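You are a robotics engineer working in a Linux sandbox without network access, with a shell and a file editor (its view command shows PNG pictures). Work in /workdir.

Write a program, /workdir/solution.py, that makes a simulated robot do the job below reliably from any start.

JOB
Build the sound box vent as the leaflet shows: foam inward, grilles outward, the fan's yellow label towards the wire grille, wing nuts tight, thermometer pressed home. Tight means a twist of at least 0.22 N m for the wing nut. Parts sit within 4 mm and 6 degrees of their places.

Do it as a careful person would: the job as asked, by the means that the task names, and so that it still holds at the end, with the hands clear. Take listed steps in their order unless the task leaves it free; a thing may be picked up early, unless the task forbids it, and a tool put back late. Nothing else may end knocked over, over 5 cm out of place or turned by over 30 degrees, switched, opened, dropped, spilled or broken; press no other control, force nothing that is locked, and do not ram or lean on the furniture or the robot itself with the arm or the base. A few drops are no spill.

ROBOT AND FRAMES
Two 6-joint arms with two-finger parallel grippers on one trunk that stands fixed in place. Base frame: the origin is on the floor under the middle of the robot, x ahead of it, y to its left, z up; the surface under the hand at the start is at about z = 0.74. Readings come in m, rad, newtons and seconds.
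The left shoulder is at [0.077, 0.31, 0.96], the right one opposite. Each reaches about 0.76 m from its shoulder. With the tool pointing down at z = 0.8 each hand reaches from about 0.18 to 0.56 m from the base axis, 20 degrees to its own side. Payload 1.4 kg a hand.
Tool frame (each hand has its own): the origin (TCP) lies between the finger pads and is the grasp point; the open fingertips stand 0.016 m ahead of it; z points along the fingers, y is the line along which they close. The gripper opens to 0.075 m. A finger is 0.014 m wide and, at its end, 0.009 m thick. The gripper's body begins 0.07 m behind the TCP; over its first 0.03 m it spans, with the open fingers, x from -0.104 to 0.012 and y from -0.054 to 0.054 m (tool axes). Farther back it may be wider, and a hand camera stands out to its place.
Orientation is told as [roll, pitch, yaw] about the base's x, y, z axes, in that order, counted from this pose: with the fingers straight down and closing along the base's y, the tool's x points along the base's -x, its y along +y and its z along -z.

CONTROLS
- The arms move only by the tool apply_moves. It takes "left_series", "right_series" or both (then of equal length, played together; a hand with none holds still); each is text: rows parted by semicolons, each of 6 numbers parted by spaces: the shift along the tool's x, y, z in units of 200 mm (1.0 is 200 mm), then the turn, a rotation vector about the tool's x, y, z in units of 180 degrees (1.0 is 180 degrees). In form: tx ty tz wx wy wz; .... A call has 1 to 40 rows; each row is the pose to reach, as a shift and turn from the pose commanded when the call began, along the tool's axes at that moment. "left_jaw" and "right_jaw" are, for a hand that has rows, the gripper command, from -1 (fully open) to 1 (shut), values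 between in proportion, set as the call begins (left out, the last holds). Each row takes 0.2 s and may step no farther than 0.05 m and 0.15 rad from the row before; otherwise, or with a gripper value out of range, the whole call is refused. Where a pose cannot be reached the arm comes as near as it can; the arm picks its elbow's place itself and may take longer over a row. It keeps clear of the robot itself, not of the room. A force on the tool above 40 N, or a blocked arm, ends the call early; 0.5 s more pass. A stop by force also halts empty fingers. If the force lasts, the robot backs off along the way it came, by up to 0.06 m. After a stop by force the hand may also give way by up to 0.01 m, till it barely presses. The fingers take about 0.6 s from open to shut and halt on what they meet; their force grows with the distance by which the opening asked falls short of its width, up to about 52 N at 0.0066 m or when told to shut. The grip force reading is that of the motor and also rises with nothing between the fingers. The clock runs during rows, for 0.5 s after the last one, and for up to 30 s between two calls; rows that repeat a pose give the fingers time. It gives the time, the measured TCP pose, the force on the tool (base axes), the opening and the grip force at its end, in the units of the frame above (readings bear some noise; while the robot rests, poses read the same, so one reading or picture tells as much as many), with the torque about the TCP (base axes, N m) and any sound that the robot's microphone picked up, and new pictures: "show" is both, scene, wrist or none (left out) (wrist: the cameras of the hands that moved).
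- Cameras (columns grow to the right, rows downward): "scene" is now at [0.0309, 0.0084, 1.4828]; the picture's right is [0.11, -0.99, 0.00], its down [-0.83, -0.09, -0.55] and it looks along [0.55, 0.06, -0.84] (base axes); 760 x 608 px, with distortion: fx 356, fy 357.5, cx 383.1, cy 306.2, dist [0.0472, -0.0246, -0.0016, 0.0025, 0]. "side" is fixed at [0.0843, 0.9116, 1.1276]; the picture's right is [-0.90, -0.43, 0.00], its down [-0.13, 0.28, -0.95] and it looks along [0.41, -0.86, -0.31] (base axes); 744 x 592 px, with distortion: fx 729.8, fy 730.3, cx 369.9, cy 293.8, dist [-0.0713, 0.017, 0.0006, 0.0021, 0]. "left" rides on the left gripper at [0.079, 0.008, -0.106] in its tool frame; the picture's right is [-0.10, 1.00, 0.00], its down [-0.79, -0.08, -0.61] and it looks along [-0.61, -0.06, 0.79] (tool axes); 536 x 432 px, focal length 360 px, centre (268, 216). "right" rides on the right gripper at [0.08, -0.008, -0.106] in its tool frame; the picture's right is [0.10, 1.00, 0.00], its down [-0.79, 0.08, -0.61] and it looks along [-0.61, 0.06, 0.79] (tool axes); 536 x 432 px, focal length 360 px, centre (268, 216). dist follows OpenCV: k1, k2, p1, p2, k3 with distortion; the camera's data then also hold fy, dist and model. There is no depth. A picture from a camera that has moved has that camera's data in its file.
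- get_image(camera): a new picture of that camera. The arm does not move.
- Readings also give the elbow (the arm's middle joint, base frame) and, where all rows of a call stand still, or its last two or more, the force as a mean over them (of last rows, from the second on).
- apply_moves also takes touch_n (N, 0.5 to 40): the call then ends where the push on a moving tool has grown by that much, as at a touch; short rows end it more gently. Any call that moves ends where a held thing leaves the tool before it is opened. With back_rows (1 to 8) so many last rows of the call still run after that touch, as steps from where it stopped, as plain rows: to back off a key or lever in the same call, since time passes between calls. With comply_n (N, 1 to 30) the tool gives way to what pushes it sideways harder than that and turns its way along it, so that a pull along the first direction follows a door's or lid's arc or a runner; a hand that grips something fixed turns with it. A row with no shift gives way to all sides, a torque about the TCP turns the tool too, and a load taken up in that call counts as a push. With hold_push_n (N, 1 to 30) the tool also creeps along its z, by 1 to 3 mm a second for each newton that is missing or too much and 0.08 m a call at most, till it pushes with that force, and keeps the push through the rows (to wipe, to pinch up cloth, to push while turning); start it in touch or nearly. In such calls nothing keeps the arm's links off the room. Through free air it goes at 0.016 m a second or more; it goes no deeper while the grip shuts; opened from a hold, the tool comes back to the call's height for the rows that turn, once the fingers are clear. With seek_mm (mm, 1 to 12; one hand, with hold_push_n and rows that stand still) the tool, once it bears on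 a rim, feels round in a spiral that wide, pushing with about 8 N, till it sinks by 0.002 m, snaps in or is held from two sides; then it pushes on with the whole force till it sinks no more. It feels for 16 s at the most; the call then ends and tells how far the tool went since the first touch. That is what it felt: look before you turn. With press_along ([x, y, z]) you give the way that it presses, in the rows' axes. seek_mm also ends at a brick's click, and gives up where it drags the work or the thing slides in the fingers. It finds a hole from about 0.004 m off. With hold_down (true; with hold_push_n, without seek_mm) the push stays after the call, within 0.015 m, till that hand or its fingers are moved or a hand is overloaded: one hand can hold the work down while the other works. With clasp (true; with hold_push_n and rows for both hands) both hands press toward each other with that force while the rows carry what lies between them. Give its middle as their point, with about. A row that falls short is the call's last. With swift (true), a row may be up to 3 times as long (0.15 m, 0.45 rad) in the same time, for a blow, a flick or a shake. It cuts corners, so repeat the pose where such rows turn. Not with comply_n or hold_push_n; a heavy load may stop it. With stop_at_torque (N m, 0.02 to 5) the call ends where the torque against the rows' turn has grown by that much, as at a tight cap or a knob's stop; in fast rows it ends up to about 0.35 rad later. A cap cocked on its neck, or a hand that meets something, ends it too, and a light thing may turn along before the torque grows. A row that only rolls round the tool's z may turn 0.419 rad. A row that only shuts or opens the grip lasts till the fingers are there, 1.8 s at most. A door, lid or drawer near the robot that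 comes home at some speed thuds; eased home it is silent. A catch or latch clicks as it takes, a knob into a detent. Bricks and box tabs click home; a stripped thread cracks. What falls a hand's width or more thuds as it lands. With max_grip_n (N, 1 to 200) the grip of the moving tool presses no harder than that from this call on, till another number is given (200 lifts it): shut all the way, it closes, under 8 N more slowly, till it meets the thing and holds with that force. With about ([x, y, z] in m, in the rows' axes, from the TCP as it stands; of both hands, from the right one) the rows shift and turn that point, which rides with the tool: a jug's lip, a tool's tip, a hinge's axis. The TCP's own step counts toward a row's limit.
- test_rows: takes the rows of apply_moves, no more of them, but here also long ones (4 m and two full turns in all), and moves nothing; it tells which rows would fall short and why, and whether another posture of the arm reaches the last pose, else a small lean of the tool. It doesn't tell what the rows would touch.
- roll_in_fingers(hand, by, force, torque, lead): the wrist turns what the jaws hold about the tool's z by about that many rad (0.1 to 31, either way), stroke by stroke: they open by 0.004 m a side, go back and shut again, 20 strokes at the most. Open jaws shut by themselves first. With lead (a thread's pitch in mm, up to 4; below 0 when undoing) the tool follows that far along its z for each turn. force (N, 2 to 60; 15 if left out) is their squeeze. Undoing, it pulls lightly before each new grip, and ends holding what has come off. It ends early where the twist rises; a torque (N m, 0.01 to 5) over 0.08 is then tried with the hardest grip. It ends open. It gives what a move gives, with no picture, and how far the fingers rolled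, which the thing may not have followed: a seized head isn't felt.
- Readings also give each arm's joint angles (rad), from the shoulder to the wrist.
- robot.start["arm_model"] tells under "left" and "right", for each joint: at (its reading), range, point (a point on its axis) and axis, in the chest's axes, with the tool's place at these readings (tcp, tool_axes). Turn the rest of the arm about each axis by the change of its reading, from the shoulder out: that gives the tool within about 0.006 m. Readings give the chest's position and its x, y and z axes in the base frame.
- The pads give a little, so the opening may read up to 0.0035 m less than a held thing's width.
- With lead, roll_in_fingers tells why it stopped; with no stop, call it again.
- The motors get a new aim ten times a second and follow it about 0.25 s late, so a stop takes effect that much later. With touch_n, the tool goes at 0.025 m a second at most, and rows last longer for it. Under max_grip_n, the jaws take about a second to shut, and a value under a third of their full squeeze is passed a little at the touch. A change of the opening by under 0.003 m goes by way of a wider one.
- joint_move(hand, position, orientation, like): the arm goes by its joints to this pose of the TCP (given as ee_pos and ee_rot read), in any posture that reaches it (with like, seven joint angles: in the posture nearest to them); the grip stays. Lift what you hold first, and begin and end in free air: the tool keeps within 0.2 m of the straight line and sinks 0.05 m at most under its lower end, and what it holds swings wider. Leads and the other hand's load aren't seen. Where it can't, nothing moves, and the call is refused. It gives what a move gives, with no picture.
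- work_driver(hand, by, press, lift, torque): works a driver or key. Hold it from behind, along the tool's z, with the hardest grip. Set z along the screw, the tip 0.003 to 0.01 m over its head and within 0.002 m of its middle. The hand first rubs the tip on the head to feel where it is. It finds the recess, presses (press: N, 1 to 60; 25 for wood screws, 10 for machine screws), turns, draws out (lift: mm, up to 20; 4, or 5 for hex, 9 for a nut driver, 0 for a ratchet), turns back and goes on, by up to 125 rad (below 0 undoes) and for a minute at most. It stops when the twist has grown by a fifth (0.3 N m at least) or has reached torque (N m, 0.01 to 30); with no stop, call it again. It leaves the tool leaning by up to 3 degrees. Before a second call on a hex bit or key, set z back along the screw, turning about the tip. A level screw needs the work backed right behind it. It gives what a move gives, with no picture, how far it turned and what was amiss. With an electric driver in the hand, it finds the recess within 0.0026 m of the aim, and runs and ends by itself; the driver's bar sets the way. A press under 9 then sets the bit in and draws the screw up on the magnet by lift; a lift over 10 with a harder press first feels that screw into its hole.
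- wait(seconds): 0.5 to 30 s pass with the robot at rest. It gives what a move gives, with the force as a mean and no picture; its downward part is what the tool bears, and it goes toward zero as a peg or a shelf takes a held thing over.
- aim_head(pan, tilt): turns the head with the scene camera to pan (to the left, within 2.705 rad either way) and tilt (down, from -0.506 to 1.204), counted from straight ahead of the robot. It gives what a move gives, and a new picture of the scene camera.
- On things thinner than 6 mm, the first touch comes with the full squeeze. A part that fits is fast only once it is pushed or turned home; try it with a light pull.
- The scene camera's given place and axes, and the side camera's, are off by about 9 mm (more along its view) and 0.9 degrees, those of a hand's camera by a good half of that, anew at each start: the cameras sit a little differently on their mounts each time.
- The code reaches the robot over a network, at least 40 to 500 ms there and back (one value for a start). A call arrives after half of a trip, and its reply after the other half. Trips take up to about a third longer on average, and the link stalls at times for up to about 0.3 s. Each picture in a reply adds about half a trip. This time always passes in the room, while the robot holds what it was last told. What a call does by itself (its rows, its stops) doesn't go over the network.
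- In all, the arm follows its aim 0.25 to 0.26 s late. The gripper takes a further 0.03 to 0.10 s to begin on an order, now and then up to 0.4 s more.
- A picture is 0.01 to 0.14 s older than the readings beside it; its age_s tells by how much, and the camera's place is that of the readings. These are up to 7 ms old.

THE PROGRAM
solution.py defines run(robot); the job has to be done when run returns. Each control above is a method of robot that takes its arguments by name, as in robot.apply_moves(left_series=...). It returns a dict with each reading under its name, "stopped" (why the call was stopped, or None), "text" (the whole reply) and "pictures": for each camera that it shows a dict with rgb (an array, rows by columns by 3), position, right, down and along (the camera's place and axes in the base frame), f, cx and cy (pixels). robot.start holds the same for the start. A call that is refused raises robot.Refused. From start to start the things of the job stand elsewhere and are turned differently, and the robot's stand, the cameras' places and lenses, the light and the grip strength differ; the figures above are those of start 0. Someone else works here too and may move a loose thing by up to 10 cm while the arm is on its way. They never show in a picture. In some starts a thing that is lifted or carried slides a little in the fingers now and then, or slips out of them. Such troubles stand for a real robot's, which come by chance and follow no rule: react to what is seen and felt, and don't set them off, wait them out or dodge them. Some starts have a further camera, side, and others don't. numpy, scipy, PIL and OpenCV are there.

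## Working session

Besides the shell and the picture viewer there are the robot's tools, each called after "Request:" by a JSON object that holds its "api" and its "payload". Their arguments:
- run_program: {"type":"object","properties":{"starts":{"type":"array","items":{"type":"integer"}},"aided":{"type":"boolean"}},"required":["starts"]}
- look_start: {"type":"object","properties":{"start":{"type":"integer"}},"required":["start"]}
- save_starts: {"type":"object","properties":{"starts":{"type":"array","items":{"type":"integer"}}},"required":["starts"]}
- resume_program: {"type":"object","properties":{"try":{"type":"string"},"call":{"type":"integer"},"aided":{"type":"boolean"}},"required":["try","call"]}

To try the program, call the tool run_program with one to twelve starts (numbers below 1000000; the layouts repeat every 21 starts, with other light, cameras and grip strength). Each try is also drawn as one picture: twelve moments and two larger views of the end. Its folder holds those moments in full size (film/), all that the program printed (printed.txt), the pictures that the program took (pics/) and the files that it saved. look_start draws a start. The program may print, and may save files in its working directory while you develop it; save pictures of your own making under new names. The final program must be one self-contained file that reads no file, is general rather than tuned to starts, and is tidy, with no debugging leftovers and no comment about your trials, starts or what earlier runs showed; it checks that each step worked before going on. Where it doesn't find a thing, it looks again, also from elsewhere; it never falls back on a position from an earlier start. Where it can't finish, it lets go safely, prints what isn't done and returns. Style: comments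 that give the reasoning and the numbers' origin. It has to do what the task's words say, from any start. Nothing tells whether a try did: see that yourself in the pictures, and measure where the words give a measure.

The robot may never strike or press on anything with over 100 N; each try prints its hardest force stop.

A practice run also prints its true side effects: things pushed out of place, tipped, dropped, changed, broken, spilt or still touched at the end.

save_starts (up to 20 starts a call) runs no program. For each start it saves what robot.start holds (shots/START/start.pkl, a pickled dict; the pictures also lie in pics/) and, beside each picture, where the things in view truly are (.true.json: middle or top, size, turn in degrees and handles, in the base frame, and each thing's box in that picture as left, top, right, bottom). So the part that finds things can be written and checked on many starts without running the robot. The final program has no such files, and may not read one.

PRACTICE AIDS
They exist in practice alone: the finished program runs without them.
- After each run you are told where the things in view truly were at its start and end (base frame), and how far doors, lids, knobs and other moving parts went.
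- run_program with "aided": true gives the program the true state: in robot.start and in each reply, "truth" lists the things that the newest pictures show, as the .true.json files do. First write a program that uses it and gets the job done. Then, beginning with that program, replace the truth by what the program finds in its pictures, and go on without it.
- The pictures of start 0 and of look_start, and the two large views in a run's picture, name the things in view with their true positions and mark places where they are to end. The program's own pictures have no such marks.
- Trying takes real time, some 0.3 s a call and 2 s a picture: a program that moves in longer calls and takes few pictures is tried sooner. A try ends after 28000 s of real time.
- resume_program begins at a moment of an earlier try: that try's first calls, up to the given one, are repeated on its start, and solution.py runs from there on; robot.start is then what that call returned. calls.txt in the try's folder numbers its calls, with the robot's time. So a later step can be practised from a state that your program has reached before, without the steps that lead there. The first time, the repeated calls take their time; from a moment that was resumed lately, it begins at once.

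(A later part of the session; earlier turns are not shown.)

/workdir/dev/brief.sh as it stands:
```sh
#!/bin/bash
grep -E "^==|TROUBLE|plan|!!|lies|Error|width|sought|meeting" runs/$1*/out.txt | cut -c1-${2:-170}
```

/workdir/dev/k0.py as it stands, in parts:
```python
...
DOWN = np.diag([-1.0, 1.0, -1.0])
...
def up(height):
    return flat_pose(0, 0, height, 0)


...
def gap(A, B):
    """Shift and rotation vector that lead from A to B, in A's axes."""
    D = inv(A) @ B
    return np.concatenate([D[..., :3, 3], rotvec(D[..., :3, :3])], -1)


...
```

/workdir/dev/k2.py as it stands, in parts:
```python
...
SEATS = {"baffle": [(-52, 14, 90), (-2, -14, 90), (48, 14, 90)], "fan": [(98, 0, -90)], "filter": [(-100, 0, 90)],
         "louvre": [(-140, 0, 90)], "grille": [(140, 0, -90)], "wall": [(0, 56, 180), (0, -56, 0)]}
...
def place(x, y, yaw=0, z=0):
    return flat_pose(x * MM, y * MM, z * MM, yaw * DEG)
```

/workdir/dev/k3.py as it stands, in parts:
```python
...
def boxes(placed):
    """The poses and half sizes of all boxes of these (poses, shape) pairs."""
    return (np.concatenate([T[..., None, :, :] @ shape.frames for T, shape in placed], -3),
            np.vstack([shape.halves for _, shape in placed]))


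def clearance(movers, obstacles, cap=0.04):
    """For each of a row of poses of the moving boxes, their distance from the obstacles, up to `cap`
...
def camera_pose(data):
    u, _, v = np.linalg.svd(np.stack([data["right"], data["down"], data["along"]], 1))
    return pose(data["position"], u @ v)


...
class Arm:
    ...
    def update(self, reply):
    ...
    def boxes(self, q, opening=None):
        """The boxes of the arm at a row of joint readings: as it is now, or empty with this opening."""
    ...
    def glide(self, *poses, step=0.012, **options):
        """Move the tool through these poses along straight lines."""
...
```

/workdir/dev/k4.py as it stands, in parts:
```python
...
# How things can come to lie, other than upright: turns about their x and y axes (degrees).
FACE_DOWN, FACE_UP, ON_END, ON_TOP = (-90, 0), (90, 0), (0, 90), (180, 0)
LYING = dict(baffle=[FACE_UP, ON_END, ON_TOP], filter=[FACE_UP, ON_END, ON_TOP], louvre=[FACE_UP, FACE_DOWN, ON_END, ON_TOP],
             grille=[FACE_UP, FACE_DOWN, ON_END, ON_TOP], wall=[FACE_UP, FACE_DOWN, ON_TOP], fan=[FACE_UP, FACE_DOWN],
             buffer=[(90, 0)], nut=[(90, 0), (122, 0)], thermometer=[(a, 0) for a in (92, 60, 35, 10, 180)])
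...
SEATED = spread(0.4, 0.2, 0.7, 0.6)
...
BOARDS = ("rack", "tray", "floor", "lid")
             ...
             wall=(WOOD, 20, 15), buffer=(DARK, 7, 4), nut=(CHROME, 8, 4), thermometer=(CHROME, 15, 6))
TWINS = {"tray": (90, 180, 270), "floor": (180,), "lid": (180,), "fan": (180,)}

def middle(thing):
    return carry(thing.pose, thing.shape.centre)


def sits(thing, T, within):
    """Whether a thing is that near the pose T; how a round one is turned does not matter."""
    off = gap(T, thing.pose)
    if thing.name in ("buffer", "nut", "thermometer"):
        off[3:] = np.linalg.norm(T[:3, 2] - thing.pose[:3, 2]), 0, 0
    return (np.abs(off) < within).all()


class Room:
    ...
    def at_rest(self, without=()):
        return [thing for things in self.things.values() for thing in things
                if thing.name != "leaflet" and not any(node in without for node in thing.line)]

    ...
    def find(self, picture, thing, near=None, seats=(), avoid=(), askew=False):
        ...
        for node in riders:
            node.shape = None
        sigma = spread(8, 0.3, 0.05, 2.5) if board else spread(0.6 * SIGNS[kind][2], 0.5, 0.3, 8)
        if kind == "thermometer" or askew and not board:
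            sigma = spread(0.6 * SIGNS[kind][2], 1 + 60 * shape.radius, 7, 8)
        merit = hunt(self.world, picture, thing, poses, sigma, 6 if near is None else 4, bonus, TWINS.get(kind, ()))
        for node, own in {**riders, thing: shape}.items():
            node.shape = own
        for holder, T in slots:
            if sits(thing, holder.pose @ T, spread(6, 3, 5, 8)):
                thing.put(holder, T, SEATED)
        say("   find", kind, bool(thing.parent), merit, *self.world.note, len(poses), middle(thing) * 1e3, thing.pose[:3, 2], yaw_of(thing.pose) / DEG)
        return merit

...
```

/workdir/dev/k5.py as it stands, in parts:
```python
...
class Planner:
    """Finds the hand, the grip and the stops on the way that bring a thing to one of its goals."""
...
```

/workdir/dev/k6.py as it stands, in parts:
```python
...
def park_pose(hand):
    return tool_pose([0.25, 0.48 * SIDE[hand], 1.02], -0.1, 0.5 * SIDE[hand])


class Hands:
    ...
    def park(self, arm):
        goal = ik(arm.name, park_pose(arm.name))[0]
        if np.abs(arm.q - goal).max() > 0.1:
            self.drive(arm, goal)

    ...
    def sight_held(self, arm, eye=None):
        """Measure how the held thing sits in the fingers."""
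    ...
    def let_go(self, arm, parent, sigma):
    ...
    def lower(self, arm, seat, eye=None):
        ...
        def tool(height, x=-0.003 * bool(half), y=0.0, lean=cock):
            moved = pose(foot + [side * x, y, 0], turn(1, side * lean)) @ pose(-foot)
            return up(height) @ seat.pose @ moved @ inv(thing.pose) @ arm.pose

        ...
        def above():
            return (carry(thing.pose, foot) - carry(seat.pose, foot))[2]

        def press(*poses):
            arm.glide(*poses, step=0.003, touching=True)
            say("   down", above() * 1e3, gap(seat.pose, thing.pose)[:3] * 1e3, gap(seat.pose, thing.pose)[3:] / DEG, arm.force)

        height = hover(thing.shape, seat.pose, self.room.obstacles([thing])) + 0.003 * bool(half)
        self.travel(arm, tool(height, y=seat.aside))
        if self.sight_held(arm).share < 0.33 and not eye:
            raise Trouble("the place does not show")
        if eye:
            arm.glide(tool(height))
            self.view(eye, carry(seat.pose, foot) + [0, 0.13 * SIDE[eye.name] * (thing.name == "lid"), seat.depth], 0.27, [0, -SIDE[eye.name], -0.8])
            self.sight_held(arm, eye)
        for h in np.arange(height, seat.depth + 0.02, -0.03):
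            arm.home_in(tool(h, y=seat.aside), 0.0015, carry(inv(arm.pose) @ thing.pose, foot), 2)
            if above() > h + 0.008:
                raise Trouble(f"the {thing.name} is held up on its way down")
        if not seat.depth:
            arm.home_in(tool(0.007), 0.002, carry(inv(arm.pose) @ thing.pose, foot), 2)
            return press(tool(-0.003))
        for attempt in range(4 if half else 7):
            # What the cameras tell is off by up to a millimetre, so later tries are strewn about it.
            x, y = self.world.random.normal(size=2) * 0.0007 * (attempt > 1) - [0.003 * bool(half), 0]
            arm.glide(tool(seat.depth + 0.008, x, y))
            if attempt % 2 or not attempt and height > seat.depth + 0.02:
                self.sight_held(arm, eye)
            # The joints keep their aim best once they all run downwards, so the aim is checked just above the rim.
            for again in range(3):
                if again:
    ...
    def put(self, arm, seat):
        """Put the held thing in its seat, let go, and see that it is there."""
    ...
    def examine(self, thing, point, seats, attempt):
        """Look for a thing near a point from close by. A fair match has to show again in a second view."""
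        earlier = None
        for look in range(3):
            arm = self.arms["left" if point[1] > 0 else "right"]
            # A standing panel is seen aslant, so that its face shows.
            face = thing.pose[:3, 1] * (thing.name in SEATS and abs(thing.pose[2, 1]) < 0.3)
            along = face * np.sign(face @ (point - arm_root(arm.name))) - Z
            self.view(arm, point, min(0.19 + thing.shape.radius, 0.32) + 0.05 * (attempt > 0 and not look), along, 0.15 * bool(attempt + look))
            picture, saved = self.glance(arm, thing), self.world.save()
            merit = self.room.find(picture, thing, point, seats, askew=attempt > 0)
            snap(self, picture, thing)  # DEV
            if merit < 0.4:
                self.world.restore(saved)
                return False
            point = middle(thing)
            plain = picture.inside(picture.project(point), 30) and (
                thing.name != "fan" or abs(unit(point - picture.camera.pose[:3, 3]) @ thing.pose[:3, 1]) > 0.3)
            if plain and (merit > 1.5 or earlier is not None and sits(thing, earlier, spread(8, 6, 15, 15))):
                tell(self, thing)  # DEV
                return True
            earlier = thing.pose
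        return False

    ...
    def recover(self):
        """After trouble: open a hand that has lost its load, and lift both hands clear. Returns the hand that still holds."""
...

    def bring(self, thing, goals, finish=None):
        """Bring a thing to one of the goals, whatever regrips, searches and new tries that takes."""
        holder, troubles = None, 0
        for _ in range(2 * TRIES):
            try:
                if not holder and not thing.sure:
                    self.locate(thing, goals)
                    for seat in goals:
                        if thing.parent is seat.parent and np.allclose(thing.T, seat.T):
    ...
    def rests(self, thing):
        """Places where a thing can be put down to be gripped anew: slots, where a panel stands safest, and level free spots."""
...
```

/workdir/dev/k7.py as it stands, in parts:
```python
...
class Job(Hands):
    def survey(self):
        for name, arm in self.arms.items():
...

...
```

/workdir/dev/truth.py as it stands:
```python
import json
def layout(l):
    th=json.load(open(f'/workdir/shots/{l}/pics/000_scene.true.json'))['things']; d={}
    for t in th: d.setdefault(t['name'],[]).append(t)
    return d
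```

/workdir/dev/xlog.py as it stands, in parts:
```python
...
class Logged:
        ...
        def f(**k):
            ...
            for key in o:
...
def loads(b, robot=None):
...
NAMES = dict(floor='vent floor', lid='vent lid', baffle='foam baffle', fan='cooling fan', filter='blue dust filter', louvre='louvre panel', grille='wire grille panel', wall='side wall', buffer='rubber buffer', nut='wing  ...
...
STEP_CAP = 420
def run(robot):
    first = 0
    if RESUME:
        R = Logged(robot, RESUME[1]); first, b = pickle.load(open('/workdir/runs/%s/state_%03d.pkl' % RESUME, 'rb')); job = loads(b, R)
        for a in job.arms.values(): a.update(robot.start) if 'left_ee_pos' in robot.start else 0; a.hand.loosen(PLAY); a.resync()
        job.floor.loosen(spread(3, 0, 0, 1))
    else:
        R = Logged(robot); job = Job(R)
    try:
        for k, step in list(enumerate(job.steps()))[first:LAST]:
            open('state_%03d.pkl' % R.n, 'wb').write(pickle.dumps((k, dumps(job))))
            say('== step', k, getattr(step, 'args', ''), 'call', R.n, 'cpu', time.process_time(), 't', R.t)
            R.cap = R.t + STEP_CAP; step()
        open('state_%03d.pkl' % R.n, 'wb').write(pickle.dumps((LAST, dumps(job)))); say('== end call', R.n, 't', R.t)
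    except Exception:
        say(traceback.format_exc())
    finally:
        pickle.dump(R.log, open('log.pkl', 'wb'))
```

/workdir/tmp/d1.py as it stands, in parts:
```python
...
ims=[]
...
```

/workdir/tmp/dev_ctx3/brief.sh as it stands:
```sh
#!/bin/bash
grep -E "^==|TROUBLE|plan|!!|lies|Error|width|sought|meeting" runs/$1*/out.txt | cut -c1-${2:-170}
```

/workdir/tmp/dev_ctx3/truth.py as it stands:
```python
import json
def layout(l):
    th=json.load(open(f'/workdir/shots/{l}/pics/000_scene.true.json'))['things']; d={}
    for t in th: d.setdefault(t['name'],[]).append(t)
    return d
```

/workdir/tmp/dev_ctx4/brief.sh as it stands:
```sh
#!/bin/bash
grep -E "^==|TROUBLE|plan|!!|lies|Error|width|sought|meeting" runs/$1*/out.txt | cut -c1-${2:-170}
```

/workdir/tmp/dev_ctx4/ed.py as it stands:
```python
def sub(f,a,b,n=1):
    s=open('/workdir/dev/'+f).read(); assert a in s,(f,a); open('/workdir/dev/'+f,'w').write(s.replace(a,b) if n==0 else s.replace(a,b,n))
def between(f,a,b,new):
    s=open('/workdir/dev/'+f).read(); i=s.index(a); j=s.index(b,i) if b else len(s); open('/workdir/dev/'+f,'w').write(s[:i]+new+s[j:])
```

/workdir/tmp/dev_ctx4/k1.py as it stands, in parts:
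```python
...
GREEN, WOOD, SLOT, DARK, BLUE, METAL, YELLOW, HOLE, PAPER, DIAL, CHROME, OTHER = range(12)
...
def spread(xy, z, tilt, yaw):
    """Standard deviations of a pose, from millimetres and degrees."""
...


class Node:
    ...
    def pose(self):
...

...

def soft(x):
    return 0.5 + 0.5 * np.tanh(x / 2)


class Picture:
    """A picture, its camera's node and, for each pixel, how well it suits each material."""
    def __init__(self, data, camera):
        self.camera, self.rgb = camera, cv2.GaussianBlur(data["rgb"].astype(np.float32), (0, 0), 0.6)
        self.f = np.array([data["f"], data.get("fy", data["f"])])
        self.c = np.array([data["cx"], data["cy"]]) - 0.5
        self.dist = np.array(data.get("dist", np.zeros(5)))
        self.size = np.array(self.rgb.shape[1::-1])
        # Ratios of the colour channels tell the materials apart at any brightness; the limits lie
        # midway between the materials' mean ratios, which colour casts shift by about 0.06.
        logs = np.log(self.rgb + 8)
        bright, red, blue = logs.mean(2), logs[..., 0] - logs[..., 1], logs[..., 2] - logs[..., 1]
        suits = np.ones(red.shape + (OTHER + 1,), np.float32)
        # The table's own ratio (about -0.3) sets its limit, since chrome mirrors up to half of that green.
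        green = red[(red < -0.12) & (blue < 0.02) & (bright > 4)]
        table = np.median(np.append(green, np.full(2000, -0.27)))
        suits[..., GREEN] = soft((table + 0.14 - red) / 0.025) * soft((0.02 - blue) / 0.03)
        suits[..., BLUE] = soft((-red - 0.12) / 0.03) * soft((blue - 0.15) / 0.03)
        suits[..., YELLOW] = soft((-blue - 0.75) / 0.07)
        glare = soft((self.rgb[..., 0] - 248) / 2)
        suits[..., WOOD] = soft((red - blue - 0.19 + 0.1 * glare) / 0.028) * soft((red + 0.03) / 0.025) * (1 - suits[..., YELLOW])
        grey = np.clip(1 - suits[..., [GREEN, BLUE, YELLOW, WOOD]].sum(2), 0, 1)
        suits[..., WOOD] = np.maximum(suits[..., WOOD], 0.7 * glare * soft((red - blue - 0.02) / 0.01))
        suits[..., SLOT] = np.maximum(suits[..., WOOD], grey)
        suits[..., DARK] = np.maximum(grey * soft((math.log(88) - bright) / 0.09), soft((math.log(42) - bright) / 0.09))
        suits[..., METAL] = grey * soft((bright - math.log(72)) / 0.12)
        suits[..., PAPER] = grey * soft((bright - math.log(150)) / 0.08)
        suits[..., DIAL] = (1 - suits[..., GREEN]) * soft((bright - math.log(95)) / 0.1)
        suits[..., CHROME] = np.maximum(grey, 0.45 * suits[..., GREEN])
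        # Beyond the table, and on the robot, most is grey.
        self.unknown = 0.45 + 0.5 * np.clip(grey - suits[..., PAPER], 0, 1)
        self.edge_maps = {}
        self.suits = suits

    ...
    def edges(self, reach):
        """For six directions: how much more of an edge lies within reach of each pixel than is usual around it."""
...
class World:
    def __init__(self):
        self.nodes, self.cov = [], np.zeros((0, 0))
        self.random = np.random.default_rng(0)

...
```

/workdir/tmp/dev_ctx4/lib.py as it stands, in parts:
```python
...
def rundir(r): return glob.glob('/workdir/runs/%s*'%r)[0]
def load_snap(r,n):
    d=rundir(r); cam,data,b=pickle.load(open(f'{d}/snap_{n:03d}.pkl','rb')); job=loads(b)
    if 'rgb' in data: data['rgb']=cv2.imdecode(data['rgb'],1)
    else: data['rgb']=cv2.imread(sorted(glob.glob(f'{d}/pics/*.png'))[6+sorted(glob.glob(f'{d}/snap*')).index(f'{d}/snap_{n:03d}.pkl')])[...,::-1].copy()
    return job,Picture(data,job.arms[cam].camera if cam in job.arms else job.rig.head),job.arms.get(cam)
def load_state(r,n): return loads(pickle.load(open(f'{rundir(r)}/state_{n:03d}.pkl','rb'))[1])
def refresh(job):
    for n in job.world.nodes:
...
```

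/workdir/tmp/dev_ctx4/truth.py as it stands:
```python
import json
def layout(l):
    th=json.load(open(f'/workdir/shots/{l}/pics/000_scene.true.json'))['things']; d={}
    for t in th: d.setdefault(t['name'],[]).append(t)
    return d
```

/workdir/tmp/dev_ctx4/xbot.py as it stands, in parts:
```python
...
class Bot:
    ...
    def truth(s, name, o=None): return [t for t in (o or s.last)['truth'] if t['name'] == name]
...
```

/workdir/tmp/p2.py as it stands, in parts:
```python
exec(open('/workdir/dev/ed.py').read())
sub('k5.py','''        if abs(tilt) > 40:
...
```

```bash
cd /workdir; cat tmp/c10.py; echo ----; cat tmp/d9.py; cp -r dev tmp/dev_ctx5; cat > tmp/p3.py <<'EOF'
exec(open('/workdir/dev/ed.py').read())
between('k1.py','''        # Ratios of the colour channels tell''','''        suits[..., METAL]''','''        # Ratios of the colour channels tell the materials apart at any brightness; the limits lie midway between
        # the materials' mean ratios. The green table shows each camera's colour cast and each picture's exposure.
        logs = np.log(self.rgb + 8)
        bright, ratios = logs.mean(2), logs[..., ::2] - logs[..., 1:2]
        table = (ratios < [-0.14, -0.05]).all(2) & (bright > 4) & (self.rgb[..., 1] < 245)
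        casts = camera.world.casts.setdefault(camera, [])
        if table.sum() > 4000:
            casts.append(np.median(ratios[table], 0) - TABLE_RATIOS)
        red, blue = np.moveaxis(ratios - np.median(casts or [[0, 0]], 0), 2, 0).astype(np.float32)
        exposure = np.percentile(np.append(bright[table], np.full(500, math.log(115))), 75)
        suits = np.ones(red.shape + (OTHER + 1,), np.float32)
        suits[..., GREEN] = soft((-0.13 - red) / 0.025) * soft((0.02 - blue) / 0.03)
        suits[..., BLUE] = soft((-red - 0.12) / 0.03) * soft((blue - 0.15) / 0.03)
        suits[..., YELLOW] = soft((-blue - 0.75) / 0.07)
        # Wood pales as it nears glare, and in the shade its light tints what is grey.
        glare = soft((self.rgb[..., 0] - 248) / 2)
        warmth = (red - blue - np.interp(bright, np.log([70, 150]), [0.29, 0.2]) + 0.1 * glare) / 0.028
        suits[..., WOOD] = soft(warmth) * soft((red + 0.03) / 0.025) * (1 - suits[..., YELLOW])
        grey = np.clip(1 - suits[..., [GREEN, BLUE, YELLOW, WOOD]].sum(2), 0, 1)
        suits[..., WOOD] = np.maximum(suits[..., WOOD], 0.7 * glare * soft((red - blue - 0.02) / 0.01))
        suits[..., SLOT] = np.maximum(suits[..., WOOD], grey)
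        suits[..., DARK] = np.maximum(grey * soft((exposure - 0.12 - bright) / 0.09), soft((math.log(42) - bright) / 0.09))
''')
sub('k1.py','''def soft(x):''','''# The logarithms of red and of blue over green on the table, as a mean over many cameras.
TABLE_RATIOS = np.array([-0.27, -0.2])


def soft(x):''')
sub('k1.py','''        self.nodes, self.cov = [], np.zeros((0, 0))
''','''        self.nodes, self.cov, self.casts = [], np.zeros((0, 0)), {}
''')
sub('k4.py','''FACE_DOWN, FACE_UP, ON_END, ON_TOP = (-90, 0), (90, 0), (0, 90), (180, 0)
LYING = dict(baffle=[FACE_UP, ON_END, ON_TOP], filter=[FACE_UP, ON_END, ON_TOP], louvre=[FACE_UP, FACE_DOWN, ON_END, ON_TOP],
             grille=[FACE_UP, FACE_DOWN, ON_END, ON_TOP], wall=[FACE_UP, FACE_DOWN, ON_TOP], fan=[FACE_UP, FACE_DOWN],''','''FACE_DOWN, FACE_UP, ON_END, ON_OTHER_END = (-90, 0), (90, 0), (0, 90), (0, -90)
LYING = dict(baffle=[FACE_UP, ON_END], filter=[FACE_UP, ON_END], louvre=[FACE_UP, FACE_DOWN, ON_END, ON_OTHER_END],
             grille=[FACE_UP, FACE_DOWN, ON_END, ON_OTHER_END], wall=[FACE_UP, FACE_DOWN], fan=[FACE_UP, FACE_DOWN],''')
sub('k4.py','''TWINS = {"tray": (90, 180, 270), "floor": (180,), "lid": (180,), "fan": (180,)}''','''TWINS = {"tray": (90, 180, 270), **{kind: (180,) for kind in ("floor", "lid", *SEATS)}}''')
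sub('k4.py','''    """Whether a thing is that near the pose T; how a round one is turned does not matter."""
    off = gap(T, thing.pose)
''','''    """Whether a thing is that near the pose T; how a round one is turned, or a two-faced one, does not matter."""
    off = gap(T, thing.pose)
    if thing.name in ("baffle", "filter") and T[:3, 1] @ thing.pose[:3, 1] < 0:
        off = gap(T @ place(0, 0, 180), thing.pose)
''')
sub('k4.py','''        for holder, T in slots:
            if sits(thing, holder.pose @ T, spread(6, 3, 5, 8)):
                thing.put(holder, T, SEATED)
''','''        fitting = [(holder, T) for holder, T in slots if sits(thing, holder.pose @ T, spread(6, 3, 5, 8))]
        if fitting:
            thing.put(*fitting[-1], SEATED)
        elif not board:
            # What reaches into another part has most likely borrowed that part's edges.
            others = boxes([(node.pose, node.shape) for node in self.at_rest([thing]) if node.name not in BOARDS])
            merit -= 1.0 * (clearance(boxes([(thing.pose[None], shape)]), others)[0] < -0.005)
''')
sub('k6.py','''        earlier = None
        for look in range(3):''','''        earlier = thing.pose if thing.parent else None
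        for look in range(3):''')
sub('k6.py','''        if self.sight_held(arm).share < 0.33 and not eye:''','''        if self.sight_held(arm).share < 0.33 and seat.depth and not eye:''')
sub('k6.py','''            return press(tool(-0.003))
''','''            # Down till the thing stays behind, which shows that it stands.
            for height in (-0.004, -0.008, -0.012, -0.016):
                press(tool(height))
                if above() > height + 0.003:
                    break
            return
''')
sub('lib.py','''job=loads(b)
''','''job=loads(b); job.world.__dict__.setdefault('casts',{})
''')
sub('lib.py','''def load_state(r,n): return loads(pickle.load(open(f'{rundir(r)}/state_{n:03d}.pkl','rb'))[1])''','''def load_state(r,n):
    job=loads(pickle.load(open(f'{rundir(r)}/state_{n:03d}.pkl','rb'))[1]); job.world.__dict__.setdefault('casts',{}); return job''')
EOF
python tmp/p3.py; export OMP_NUM_THREADS=1 OPENBLAS_NUM_THREADS=1; python tmp/d1.py "[('021_start85',29,'baffle',2),('021_start85',66,'baffle',1),('021_start85',64,'baffle',2),('021_start85',41,'baffle',2)]"
```

```text
exec(open('/workdir/dev/lib.py').read())
import copy
ims=[];views=[]
_say=say; say=lambda *a:None
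for st in sys.argv[1:]:
    L=pickle.load(open(f'runs/{st}/log.pkl','rb')); rig=Rig(Fake(L)); room=Room(rig); done=False; print('==',st); cnt=0
    for n,k,o in L[1:]:
        if 'left_ee_pos' in o:
            for a in rig.arms.values(): a.update(o)
        for c,p in o.get('pictures',{}).items():
            if c=='scene' and not done:
                rig.head.read=camera_pose(p); pic=Picture(p,rig.head); room.survey(pic); done=True
            elif c in SIDE and done:
                a=rig.arms[c]; pic=Picture(p,a.camera); T=a.pose; t=time.time()
                r=look(room,a,pic); print(c,np.array(r).round(2),'dT',(gap(T,a.pose)*1e3).round(1),'%.1fs'%(time.time()-t))
                ims.append(flip(draw(rig.world,pic,[t for v in room.things.values() for t in v],1)))
                views.append((p,[(n.name,n.pose,n.shape,n is a.camera) for n in rig.world.nodes],r))
    for a in rig.arms.values(): print(a.offsets/DEG)
    for name,kind in(('vent floor','floor'),('vent lid','lid'),('cooling fan','fan'),('foam baffle','baffle')):
        tr=[t for t in L[0][2]['truth'] if t['name']==name]
        for t in room.things[kind]:
            c=carry(t.pose,t.shape.centre); b=min(tr,key=lambda x:np.linalg.norm(x['centre']-c)); print('  ',kind,((c-b['centre'])*1e3).round(0),round(wrap(yaw_of(t.pose)/DEG-b['yaw'],360)),end='')
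    print()
sheet(ims[:12],4,'tmp/a.png')
for v in views:
    for i,x in enumerate(v[1]): v[1][i]=(x[0],x[1],x[2].solids if x[2] else None,x[3])
pickle.dump(views,open('tmp/views_%s.pkl'%sys.argv[1],'wb'))
----
exec(open('/workdir/dev/lib.py').read())
class R:
    def __init__(s,l): s.start=pickle.load(open(f'/workdir/shots/{l}/start.pkl','rb'))
_s=say
def say(*a):
    if a[1] in('thermometer',): _s(*a)
ims=[]
for r in sys.argv[2:]:
    f=sorted(glob.glob(f'runs/{r}/pics/*scene.png'))[1]; d=json.load(open(f[:-3]+'json')); d['rgb']=cv2.imread(f)[...,::-1].copy()
    job=Job(R(0)); job.rig.head.read=camera_pose(d); pic=Picture(d,job.rig.head)
    for a in job.arms.values(): a.update({a.name+'_ee_pos':park_pose(a.name)[:3,3],a.name+'_ee_rot':Rotation.from_matrix(park_pose(a.name)[:3,:3]@DOWN).as_euler('xyz'),a.name+'_grip_width':.075,a.name+'_wrist_force':0})
    job.room.survey(pic); th=job.room.things['thermometer'][0]; x,y=(pic.project(middle(th))*3).astype(int)
    ims.append(np.pad(draw(job.world,pic,[th],3),((90,90),(90,90),(0,0)))[y:y+180,x:x+180])
sheet(ims,6,f'tmp/a{sys.argv[1]}.png')
021_start85 29 0.41512411261458326
021_start85 66 0.36666319725300756
021_start85 64 0.8496026591554433
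021_start85 41 0.44045118236707614
```

```bash
cd /workdir; export OMP_NUM_THREADS=1 OPENBLAS_NUM_THREADS=1; cat > tmp/sv.py <<'EOF'
exec(open('/workdir/dev/lib.py').read()); exec(open('/workdir/dev/truth.py').read())
class R:
    def __init__(s,l): s.start=pickle.load(open(f'/workdir/shots/{l}/start.pkl','rb'))
M={}
def say(*a): M.setdefault(a[1],[]).append(a[3])
for r in sys.argv[1:]:
    fs=sorted(glob.glob(f'runs/{r}/pics/*scene.png')); f=fs[1]; d=json.load(open(f[:-3]+'json')); d['rgb']=cv2.imread(f)[...,::-1].copy()
    job=Job(R(0)); job.rig.head.read=camera_pose(d); pic=Picture(d,job.rig.head); M.clear()
    for a in job.arms.values(): a.update({a.name+'_ee_pos':park_pose(a.name)[:3,3],a.name+'_ee_rot':Rotation.from_matrix(park_pose(a.name)[:3,:3]@DOWN).as_euler('xyz'),a.name+'_grip_width':.075,a.name+'_wrist_force':0})
    job.room.survey(pic); l=int(r.split('start')[1])%21; D=layout(l); o=''
    for kind in('filter','floor','lid','fan','baffle'):
        for k,t in enumerate(job.room.things[kind]):
            c=middle(t); b=min(D[NAMES[kind]],key=lambda x:np.linalg.norm(x['centre']-c)); e=np.linalg.norm(c-b['centre'])*1e3
            o+=' %s %s%d/%.1f'%(kind[:3],'**' if e>40 else '',e,M.get(kind,M['rack'])[k])+('' if t.pose[2,2]>.9 else 'L')
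    print(r[4:],l,o,'th',(middle(job.room.things['thermometer'][0])[:2]*1e3).round(),'%.1f'%M['thermometer'][0],flush=True)
EOF
ls runs | grep -E "^(008|016|019|020|021)" | xargs -P2 -n6 python tmp/sv.py 2>&1 | sort -k2 -n
```

```text
start42 0  fil 9/2.1 flo 9/3.6 lid 9/3.7 fan 7/3.3 baf 11/2.6 baf 8/2.4 baf 10/2.0 th [ 405. -421.] 3.1
start63 0  fil 10/2.0 flo 10/3.5 lid 13/3.2 fan 16/3.1 baf 9/2.5 baf 13/2.4 baf 8/2.0 th [ 397. -421.] 3.2
start43 1  fil 7/1.6 flo 6/3.3 lid 5/3.1 fan 6/2.3 baf 6/3.1 baf 7/1.9 baf 7/1.8 th [ 434. -421.] 1.8
start64 1  fil 9/1.8 flo 9/3.6 lid 9/3.7 fan 8/2.8 baf 10/3.1 baf 8/2.1 baf 9/2.1 th [ 784. -147.] 1.7
start85 1  fil 7/1.9 flo 3/3.1 lid 6/3.3 fan 4/2.2 baf 11/3.0 baf 7/2.0 baf 9/1.9 th [ 425. -421.] 1.8
start44 2  fil 23/2.1 flo 22/3.5 lid 22/3.3 fan 23/2.9 baf 24/2.5 baf 23/2.1 baf 22/2.2 th [ 540. -529.] 1.9
start65 2  fil 14/2.1 flo 17/3.4 lid 21/3.3 fan 23/2.8 baf 19/2.2 baf 14/2.2 baf 12/2.2 th [ 504. -588.] 2.8
start24 3  fil 5/1.7 flo 5/3.4 lid 5/3.4 fan 5/2.9 baf 6/2.6 baf 6/2.0 baf 6/2.0 th [ 529. -287.] 3.2
start45 3  fil 3/1.9 flo 1/3.6 lid 3/3.7 fan 4/2.8 baf 7/2.5 baf 5/2.2 baf 4/2.1 th [ 532. -292.] 3.3
start45 3  fil 3/2.0 flo 1/3.6 lid 4/3.7 fan 7/2.9 baf 7/2.4 baf 4/2.2 baf 4/2.2 th [ 532. -287.] 3.3
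start87 3  fil 21/1.9 flo 19/3.3 lid 19/3.1 fan 18/2.4 baf 24/2.3 baf 21/2.0 baf 22/2.0 th [ 544. -285.] 3.1
start46 4  fil 33/1.7 flo 29/3.4 lid 30/3.4 fan 29/2.7 baf 34/2.5 baf 34/2.1 baf 32/2.0 th [ 556. -423.] 2.5
start47 5  fil 6/1.8 flo 2/3.6 lid 3/3.3 fan 2/3.1 baf 9/3.1 baf 6/3.0 baf 7/2.0 th [ 796. -109.] 1.8
start68 5  fil 20/2.1 flo 19/3.2 lid 24/3.3 fan 29/2.6 baf 14/2.6 baf 22/2.7 baf 20/2.0 th [ 510. -577.] 0.7
start48 6  fil 12/2.1 flo 7/3.0 lid 9/3.4 fan 6/3.2 baf 13/2.8 baf 14/2.4 baf 11/2.0 th [ 679. -184.] 1.2
start49 7  fil 10/2.1 flo 7/3.4 lid 6/3.6 fan 5/3.1 baf 11/2.8 baf 11/3.0 baf 9/2.9 th [ 854. -242.] 1.9
start70 7  fil 13/2.1 flo 11/3.4 lid 14/3.5 fan 10/2.9 baf 15/2.7 baf 16/2.7 baf 15/2.8 th [ 835. -235.] 2.0
start50 8  fil 12/1.9 flo 12/3.5 lid 16/3.4 fan 15/2.6 baf 8/2.3 baf 17/2.7 baf 11/1.8 th [ 840. -150.] 1.5
start71 8  fil 18/2.0 flo 15/3.4 lid 19/3.5 fan 14/2.5 baf 16/2.3 baf 22/2.7 baf 19/1.9 th [ 849. -169.] 2.2
start51 9  fil 4/2.0 flo 5/3.6 lid 3/3.7 fan 10/3.1 baf 4/2.0 baf 3/2.2 baf 1/2.7L th [ 717. -210.] 1.2
start52 10  fil 8/1.8 flo 9/3.6 lid 11/3.4 fan 12/2.7 baf 5/2.4 baf 6/2.1 baf 11/2.9 th [ 671. -198.] 1.6
start34 13  fil 4/2.1 flo 7/3.6 lid 7/3.8 fan 9/3.1 baf 1/2.8 baf 3/1.9 baf 3/2.0 th [ 335. -312.] 3.3
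start55 13  fil 13/2.1 flo 9/3.5 lid 9/3.5 fan 8/3.1 baf 14/2.7 baf 13/1.8 baf 14/1.8 th [ 351. -309.] 3.0
start76 13  fil 16/2.2 flo 16/3.2 lid 15/3.3 fan 17/2.8 baf 16/2.7 baf 17/1.7 baf 16/1.7 th [ 354. -297.] 3.2
start82 19  fil 14/2.0 flo 14/3.5 lid 17/3.8 fan 19/3.2 baf 13/2.5 baf 16/2.6 baf 12/2.2 th [866. -45.] 1.8
```

```bash
cd /workdir; cat > tmp/p4.py <<'EOF'
exec(open('/workdir/dev/ed.py').read())
sub('k6.py','''    def bring(self, thing, goals, finish=None):''','''    def give_up(self):
        """Put down whatever is held, on a free spot if there is a way, and draw both hands back."""
        with contextlib.suppress(Trouble):
            arm = self.recover()
            leg = arm and Planner(self.room, arm.held, arm).leg(self.rests(arm.held))
            if leg:
                self.put(arm, leg[2])
        for arm in self.arms.values():
            with contextlib.suppress(Trouble):
                if arm.held:
                    # Straight down until the hand stays behind, so that the thing does not fall.
                    for T in up(-np.arange(0.01, 0.3, 0.01)) @ arm.pose:
                        arm.glide(T, touching=True)
                        if arm.pose[2, 3] > T[2, 3] + 0.006:
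                            break
                    self.let_go(arm, None, np.zeros(6))
            with contextlib.suppress(Trouble):
                self.park(arm)

    def bring(self, thing, goals, finish=None):''')
sub('xlog.py','''            R.cap = R.t + STEP_CAP; step()
''','''            R.cap = R.t + STEP_CAP
            try: step()
            except Exception as e:
                say('FAILED', k, traceback.format_exc()[-700:]); fails += 1
                if fails >= 2 or k in (0, 1, 2, 10, 11, 12): break
                R.cap = R.t + 100; job.give_up()
''')
sub('xlog.py','''    first = 0
''','''    first = fails = 0
''')
sub('xlog.py','''job = loads(b, R)
''','''job = loads(b, R); job.world.__dict__.setdefault('casts', {})
''')
EOF
python tmp/p4.py; sed -i 's/TROUBLE|plan/TROUBLE|FAILED|tight|pushed|plan/' dev/brief.sh; export OMP_NUM_THREADS=1 OPENBLAS_NUM_THREADS=1; ./mockall.sh 1 1 3; ./mk.sh
```

```text
1 floL bafL bafL bafL fanR fanR filL louL louL griL walL walL walL lidL lidL bufR bufR bufR bufR bufL nutR nutR nutR nutL nutR nutL theR theR [] calls 430 rows 4607 cpu 37
3 bafL bafL bafL fanR filL louL louL griL walL walL lidL bufR bufR bufR bufL bufR bufL nutR nutR nutR nutL nutR nutL theR [] calls 386 rows 4218 cpu 24
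```

Request:
{"api": "run_program", "payload": {"starts": [87,98], "aided": true}}

```text
start 87: the program ran to its end; ended at 946 s after 388 calls; force stops 0; side effects: sv side0 is still touched; picture: runs/022_start87/film.png
truly, at the start (base frame, m): vent floor middle [0.385, 0.1, 0.807], turned -90.0 degrees; side wall middle [0.479, 0.474, 0.797], turned 0.0 degrees; side wall middle [0.479, 0.419, 0.797], turned 0.0 degrees; foam baffle middle [0.374, 0.359, 0.797], turned 0.0 degrees; foam baffle middle [0.479, 0.359, 0.797], turned 0.0 degrees; foam baffle middle [0.371, 0.603, 0.788], turned 18.0 degrees; louvre panel middle [0.361, 0.301, 0.797], turned 0.0 degrees; wire grille panel middle [0.597, 0.3, 0.797], turned 0.0 degrees; blue dust filter middle [0.479, 0.302, 0.797], turned 0.0 degrees; cooling fan middle [0.439, -0.204, 0.818], turned -77.0 degrees; vent lid middle [0.59, 0.1, 0.755], turned -90.0 degrees; rubber buffer middle [0.321, -0.121, 0.782], turned -90.0 degrees; rubber buffer middle [0.321, -0.176, 0.782], turned -90.0 degrees; rubber buffer middle [0.32, -0.231, 0.782], turned -90.0 degrees; rubber buffer middle [0.32, -0.286, 0.782], turned -90.0 degrees; wing nut middle [0.381, -0.121, 0.787], turned 0.0 degrees
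truly, at the end (base frame, m): vent floor middle [0.35, 0.094, 0.807], turned -91.0 degrees; side wall middle [0.412, 0.099, 0.882], turned 89.0 degrees; side wall middle [0.297, 0.096, 0.795], turned -91.0 degrees; foam baffle middle [0.363, 0.046, 0.795], turned -1.0 degrees; foam baffle middle [0.336, 0.097, 0.795], turned -1.0 degrees; foam baffle middle [0.368, 0.146, 0.801], turned -1.0 degrees; louvre panel middle [0.356, 0.232, 0.802], turned -142.0 degrees; wire grille panel middle [0.348, -0.047, 0.795], turned -1.0 degrees; blue dust filter middle [0.352, 0.194, 0.795], turned -1.0 degrees; cooling fan middle [0.348, -0.004, 0.786], turned 179.0 degrees; vent lid middle [0.59, 0.1, 0.755], turned -90.0 degrees; rubber buffer middle [0.321, -0.121, 0.782], turned -90.0 degrees; rubber buffer middle [0.321, -0.176, 0.782], turned -90.0 degrees; rubber buffer middle [0.32, -0.231, 0.782], turned -90.0 degrees; rubber buffer middle [0.32, -0.286, 0.782], turned -90.0 degrees; wing nut middle [0.381, -0.121, 0.787], turned 0.0 degrees

start 98: the program ran to its end; ended at 756 s after 319 calls; force stops 0; side effects: sv side0 is still touched; picture: runs/022_start98/film.png
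truly, at the start (base frame, m): vent floor middle [0.354, -0.087, 0.807], turned -91.0 degrees; side wall middle [0.502, 0.338, 0.797], turned -1.0 degrees; side wall middle [0.501, 0.283, 0.797], turned -1.0 degrees; foam baffle middle [0.329, 0.408, 0.788], turned -5.0 degrees; foam baffle middle [0.5, 0.223, 0.797], turned -1.0 degrees; foam baffle middle [0.531, 0.414, 0.788], turned -25.0 degrees; louvre panel middle [0.381, 0.167, 0.797], turned -1.0 degrees; wire grille panel middle [0.617, 0.163, 0.797], turned -1.0 degrees; blue dust filter middle [0.499, 0.166, 0.797], turned -1.0 degrees; cooling fan middle [0.493, -0.426, 0.818], turned -47.0 degrees; vent lid middle [0.624, -0.06, 0.755], turned -90.0 degrees; rubber buffer middle [0.341, -0.303, 0.782], turned -91.0 degrees; rubber buffer middle [0.341, -0.358, 0.782], turned -91.0 degrees; rubber buffer middle [0.34, -0.413, 0.782], turned -91.0 degrees; rubber buffer middle [0.34, -0.468, 0.782], turned -91.0 degrees; wing nut middle [0.401, -0.304, 0.787], turned -1.0 degrees
truly, at the end (base frame, m): vent floor middle [0.354, -0.09, 0.807], turned -91.0 degrees; side wall middle [0.411, -0.094, 0.918], turned 88.0 degrees; side wall middle [0.3, -0.088, 0.795], turned -91.0 degrees; foam baffle middle [0.369, -0.038, 0.795], turned -2.0 degrees; foam baffle middle [0.366, -0.138, 0.795], turned -1.0 degrees; foam baffle middle [0.34, -0.088, 0.795], turned -2.0 degrees; louvre panel middle [0.357, 0.051, 0.795], turned 179.0 degrees; wire grille panel middle [0.35, -0.232, 0.795], turned -2.0 degrees; blue dust filter middle [0.356, 0.01, 0.795], turned -2.0 degrees; cooling fan middle [0.351, -0.188, 0.786], turned -1.0 degrees; vent lid middle [0.624, -0.06, 0.755], turned -90.0 degrees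; rubber buffer middle [0.341, -0.303, 0.782], turned -91.0 degrees; rubber buffer middle [0.341, -0.358, 0.782], turned -91.0 degrees; rubber buffer middle [0.34, -0.413, 0.782], turned -91.0 degrees; rubber buffer middle [0.34, -0.468, 0.782], turned -91.0 degrees; wing nut middle [0.401, -0.304, 0.787], turned -1.0 degrees
```

```bash
cd /workdir; dev/brief.sh 022_start87 150 | sed -n '/step 5/,$p'| head -70; echo; dev/brief.sh 022_start98 150 | sed -n '/step 8/,$p' | head -40
```

```text
== step 5 (baffle 0) call 71 cpu 57.05 t 199.20
  plan baffle ((left [0.0 0.0 75.0] [-0.1 -0.0 -1.0] 2)) 2.62 2 0
   width 0.02 0.021 grip off [0.9 -0.1 0.2] [-0.1 0.3 0.1]
   lies [-0.8 0.1 -2.5] [-0.0 0.2 -0.5]
== step 6 (fan 0) call 95 cpu 68.92 t 255.80
  plan fan ((right [0.0 0.0 58.8] [-0.1 -0.0 -1.0] 1)) 3.14 2 0
   width 0.0243 0.02492 grip off [-0.2 -0.4 -1.0] [0.2 0.1 -0.1]
   lies [0.1 0.2 -2.9] [0.1 -0.3 -0.0]
== step 7 (filter 0) call 119 cpu 77.75 t 315.00
  plan filter ((left [0.0 0.0 75.0] [0.1 0.0 -1.0] 1)) 2.58 2 0
   width 0.011 0.012 grip off [3.1 1.0 1.9] [-0.0 0.4 -0.0]
   lies [-0.2 -0.1 -1.1] [-0.2 0.1 -0.4]
== step 8 (louvre 0) call 142 cpu 83.85 t 366.10
  plan louvre ((left [0.0 1.5 75.0] [0.1 0.0 -1.0] 18) (left [0.0 1.5 75.0] [0.3 0.0 -1.0] 1)) 7.19 7 0
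   width 0.0139 0.01502 grip off [-0.3 -0.0 0.7] [-0.1 0.0 0.0]
  TROUBLE the louvre is held up on its way down 158
  plan louvre ((left [1.5 1.5 75.5] [0.1 0.0 -1.0] 18) (left [0.0 1.5 75.0] [0.1 0.0 -1.0] 1)) 7.20 9 0
   lies [0.1 -0.1 -0.5] [-0.0 0.3 0.6]
  plan louvre ((left [-33.0 1.5 15.0] [1.0 0.0 -0.0] 188) (left [-33.0 1.5 75.0] [0.4 0.0 -0.9] 1)) 9.01 7 0
   width 0.0135 0.01502 grip off [1.7 -2.2 0.6] [0.5 0.4 0.0]
   lies [-0.1 1.8 0.2] [1.1 -0.4 -0.1]
  plan louvre ((left [-33.0 1.5 75.0] [0.4 0.0 -0.9] 1)) 3.72 2 0
   width 0.0135 0.01502 grip off [-1.0 -3.3 -1.2] [0.5 -0.2 1.1]
   lies [0.2 -2.0 -0.2] [0.3 0.1 -1.0]
== step 9 (grille 0) call 220 cpu 116.51 t 544.60
  plan grille ((left [0.0 1.5 75.0] [-0.5 -0.0 -0.8] 1)) 3.16 2 0
   width 0.0141 0.01502 grip off [0.3 -0.9 0.9] [0.1 -0.1 -0.2]
   lies [-0.6 -0.8 -0.2] [-0.6 -0.4 -0.3]
== step 10 (0) call 249 cpu 127.50 t 608.60
  plan wall ((left [-60.0 2.2 75.0] [0.1 0.0 -1.0] 1)) 3.04 2 0
   width 0.0157 0.0164 grip off [3.0 -1.2 -0.7] [0.3 0.7 0.0]
  TROUBLE the wall is held up on its way down 263
  plan wall ((left [-63.0 2.3 75.9] [0.1 -0.0 -1.0] 1)) 2.35 2 0
  TROUBLE the wall is held up on its way down 269
  plan wall ((left [-63.1 2.3 76.3] [0.1 -0.0 -1.0] 1)) 2.34 2 0
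   lies [-0.0 0.0 -0.5] [-0.1 0.2 0.0]
== step 11 (1) call 292 cpu 149.64 t 710.60
  plan wall ((left [0.0 2.2 75.0] [0.1 0.0 -1.0] 10) (left [0.0 2.2 75.0] [-0.3 -0.0 -1.0] 1)) 7.07 4 0
   width 0.0158 0.0164 grip off [-3.2 0.9 -3.0] [-0.1 -0.6 -0.0]
   lies [-0.7 2.3 -0.0] [-0.1 0.1 -0.2]
  plan wall ((left [0.0 2.2 75.0] [-0.3 -0.0 -1.0] 1)) 2.71 2 0
   width 0.0159 0.0164 grip off [2.0 -2.8 0.7] [0.6 0.4 -0.2]
  TROUBLE the wall is held up on its way down 326
  plan wall ((left [1.7 2.1 73.8] [-0.3 0.0 -1.0] 1)) 2.42 2 0
  TROUBLE the wall is held up on its way down 337
  plan wall ((left [1.7 2.1 73.7] [-0.3 0.0 -1.0] 1)) 2.42 2 0
  TROUBLE the wall is held up on its way down 348
  plan wall ((left [2.0 2.5 74.2] [-0.4 0.0 -0.9] 1)) 2.38 2 0
  TROUBLE the wall is held up on its way down 357
  plan wall ((left [2.7 2.5 73.9] [-0.4 0.0 -0.9] 1)) 2.37 2 0
  TROUBLE the wall is held up on its way down 368
  plan wall ((left [3.1 2.6 74.0] [-0.4 0.0 -0.9] 1)) 2.36 2 0
  TROUBLE the wall is held up on its way down 377
  plan wall ((left [3.3 2.2 75.3] [-0.5 0.0 -0.9] 1)) 5.05 2 0
  TROUBLE the wall is held up on its way down 388
FAILED 11 ep()
== end call 388 t 945.70

== step 8 (louvre 0) call 144 cpu 69.40 t 325.40
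  plan louvre ((left [33.0 1.5 75.0] [-0.1 -0.0 -1.0] 17) (right [0.0 1.5 75.0] [0.1 0.0 -1.0] 1)) 5.80 4 0
   width 0.0136 0.01502 grip off [-1.0 -0.5 -0.4] [0.4 -0.4 0.2]
   lies [1.3 1.2 -2.1] [0.6 0.9 1.1]
  plan louvre ((right [0.0 1.5 75.0] [0.1 0.0 -1.0] 1)) 2.87 2 0
   width 0.0136 0.01502 grip off [-1.2 0.5 0.5] [-0.1 -0.3 -0.4]
   lies [-0.4 0.4 -0.9] [0.0 -0.1 0.1]
== step 9 (grille 0) call 194 cpu 83.97 t 424.50
  plan grille ((left [-33.0 1.5 75.0] [-0.9 -0.0 -0.4] 1)) 12.47 2 0
   width 0.0138 0.01502 grip off [-1.1 -1.2 -0.2] [0.1 -0.1 -0.1]
  TROUBLE the grille is not where it was 237
== step 10 (0) call 242 cpu 94.28 t 533.40
  plan wall ((left [-48.0 2.2 75.0] [0.3 0.0 -1.0] 1)) 3.07 2 0
   width 0.016 0.0164 grip off [-0.6 -0.3 0.4] [-0.1 -0.2 -0.1]
   lies [0.1 -0.1 -0.7] [0.0 0.2 0.1]
== step 11 (1) call 272 cpu 100.98 t 591.50
  plan wall ((left [0.0 2.2 75.0] [0.1 0.0 -1.0] 21) (left [24.0 2.2 75.0] [-0.5 -0.0 -0.8] 1)) 8.14 6 0
   width 0.0162 0.0164 grip off [0.0 -1.1 0.2] [0.6 -0.1 -0.0]
   lies [4.5 -1.0 0.2] [0.0 -0.3 0.1]
  plan wall ((left [24.0 2.2 75.0] [-0.5 -0.0 -0.8] 1)) 4.16 2 0
   width 0.0158 0.0164 grip off [-0.8 1.3 1.0] [-0.3 0.0 0.1]
  TROUBLE the wall does not show in the fingers 301
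  plan wall ((left [22.8 2.2 74.6] [-0.5 -0.0 -0.8] 1)) 3.06 2 0
  TROUBLE the wall does not show in the fingers 303
  plan wall ((left [22.8 2.2 74.6] [-0.5 0.0 -0.8] 1)) 3.07 2 0
  TROUBLE the wall does not show in the fingers 307
  plan wall ((left [22.8 2.2 74.6] [-0.5 -0.0 -0.8] 1)) 3.05 2 0
  TROUBLE the wall does not show in the fingers 309
  plan wall ((left [22.8 2.2 74.6] [-0.5 0.0 -0.8] 1)) 3.07 2 0
  TROUBLE the wall does not show in the fingers 313
  plan wall ((left [22.8 2.2 74.6] [-0.5 -0.0 -0.8] 1)) 3.05 2 0
  TROUBLE the wall does not show in the fingers 315
  plan wall ((left [22.8 2.2 74.6] [-0.5 -0.0 -0.8] 1)) 3.07 2 0
  TROUBLE the wall does not show in the fingers 319
FAILED 11 ^^^^^^^^^^^^^^^^^
== end call 319 t 755.90
```

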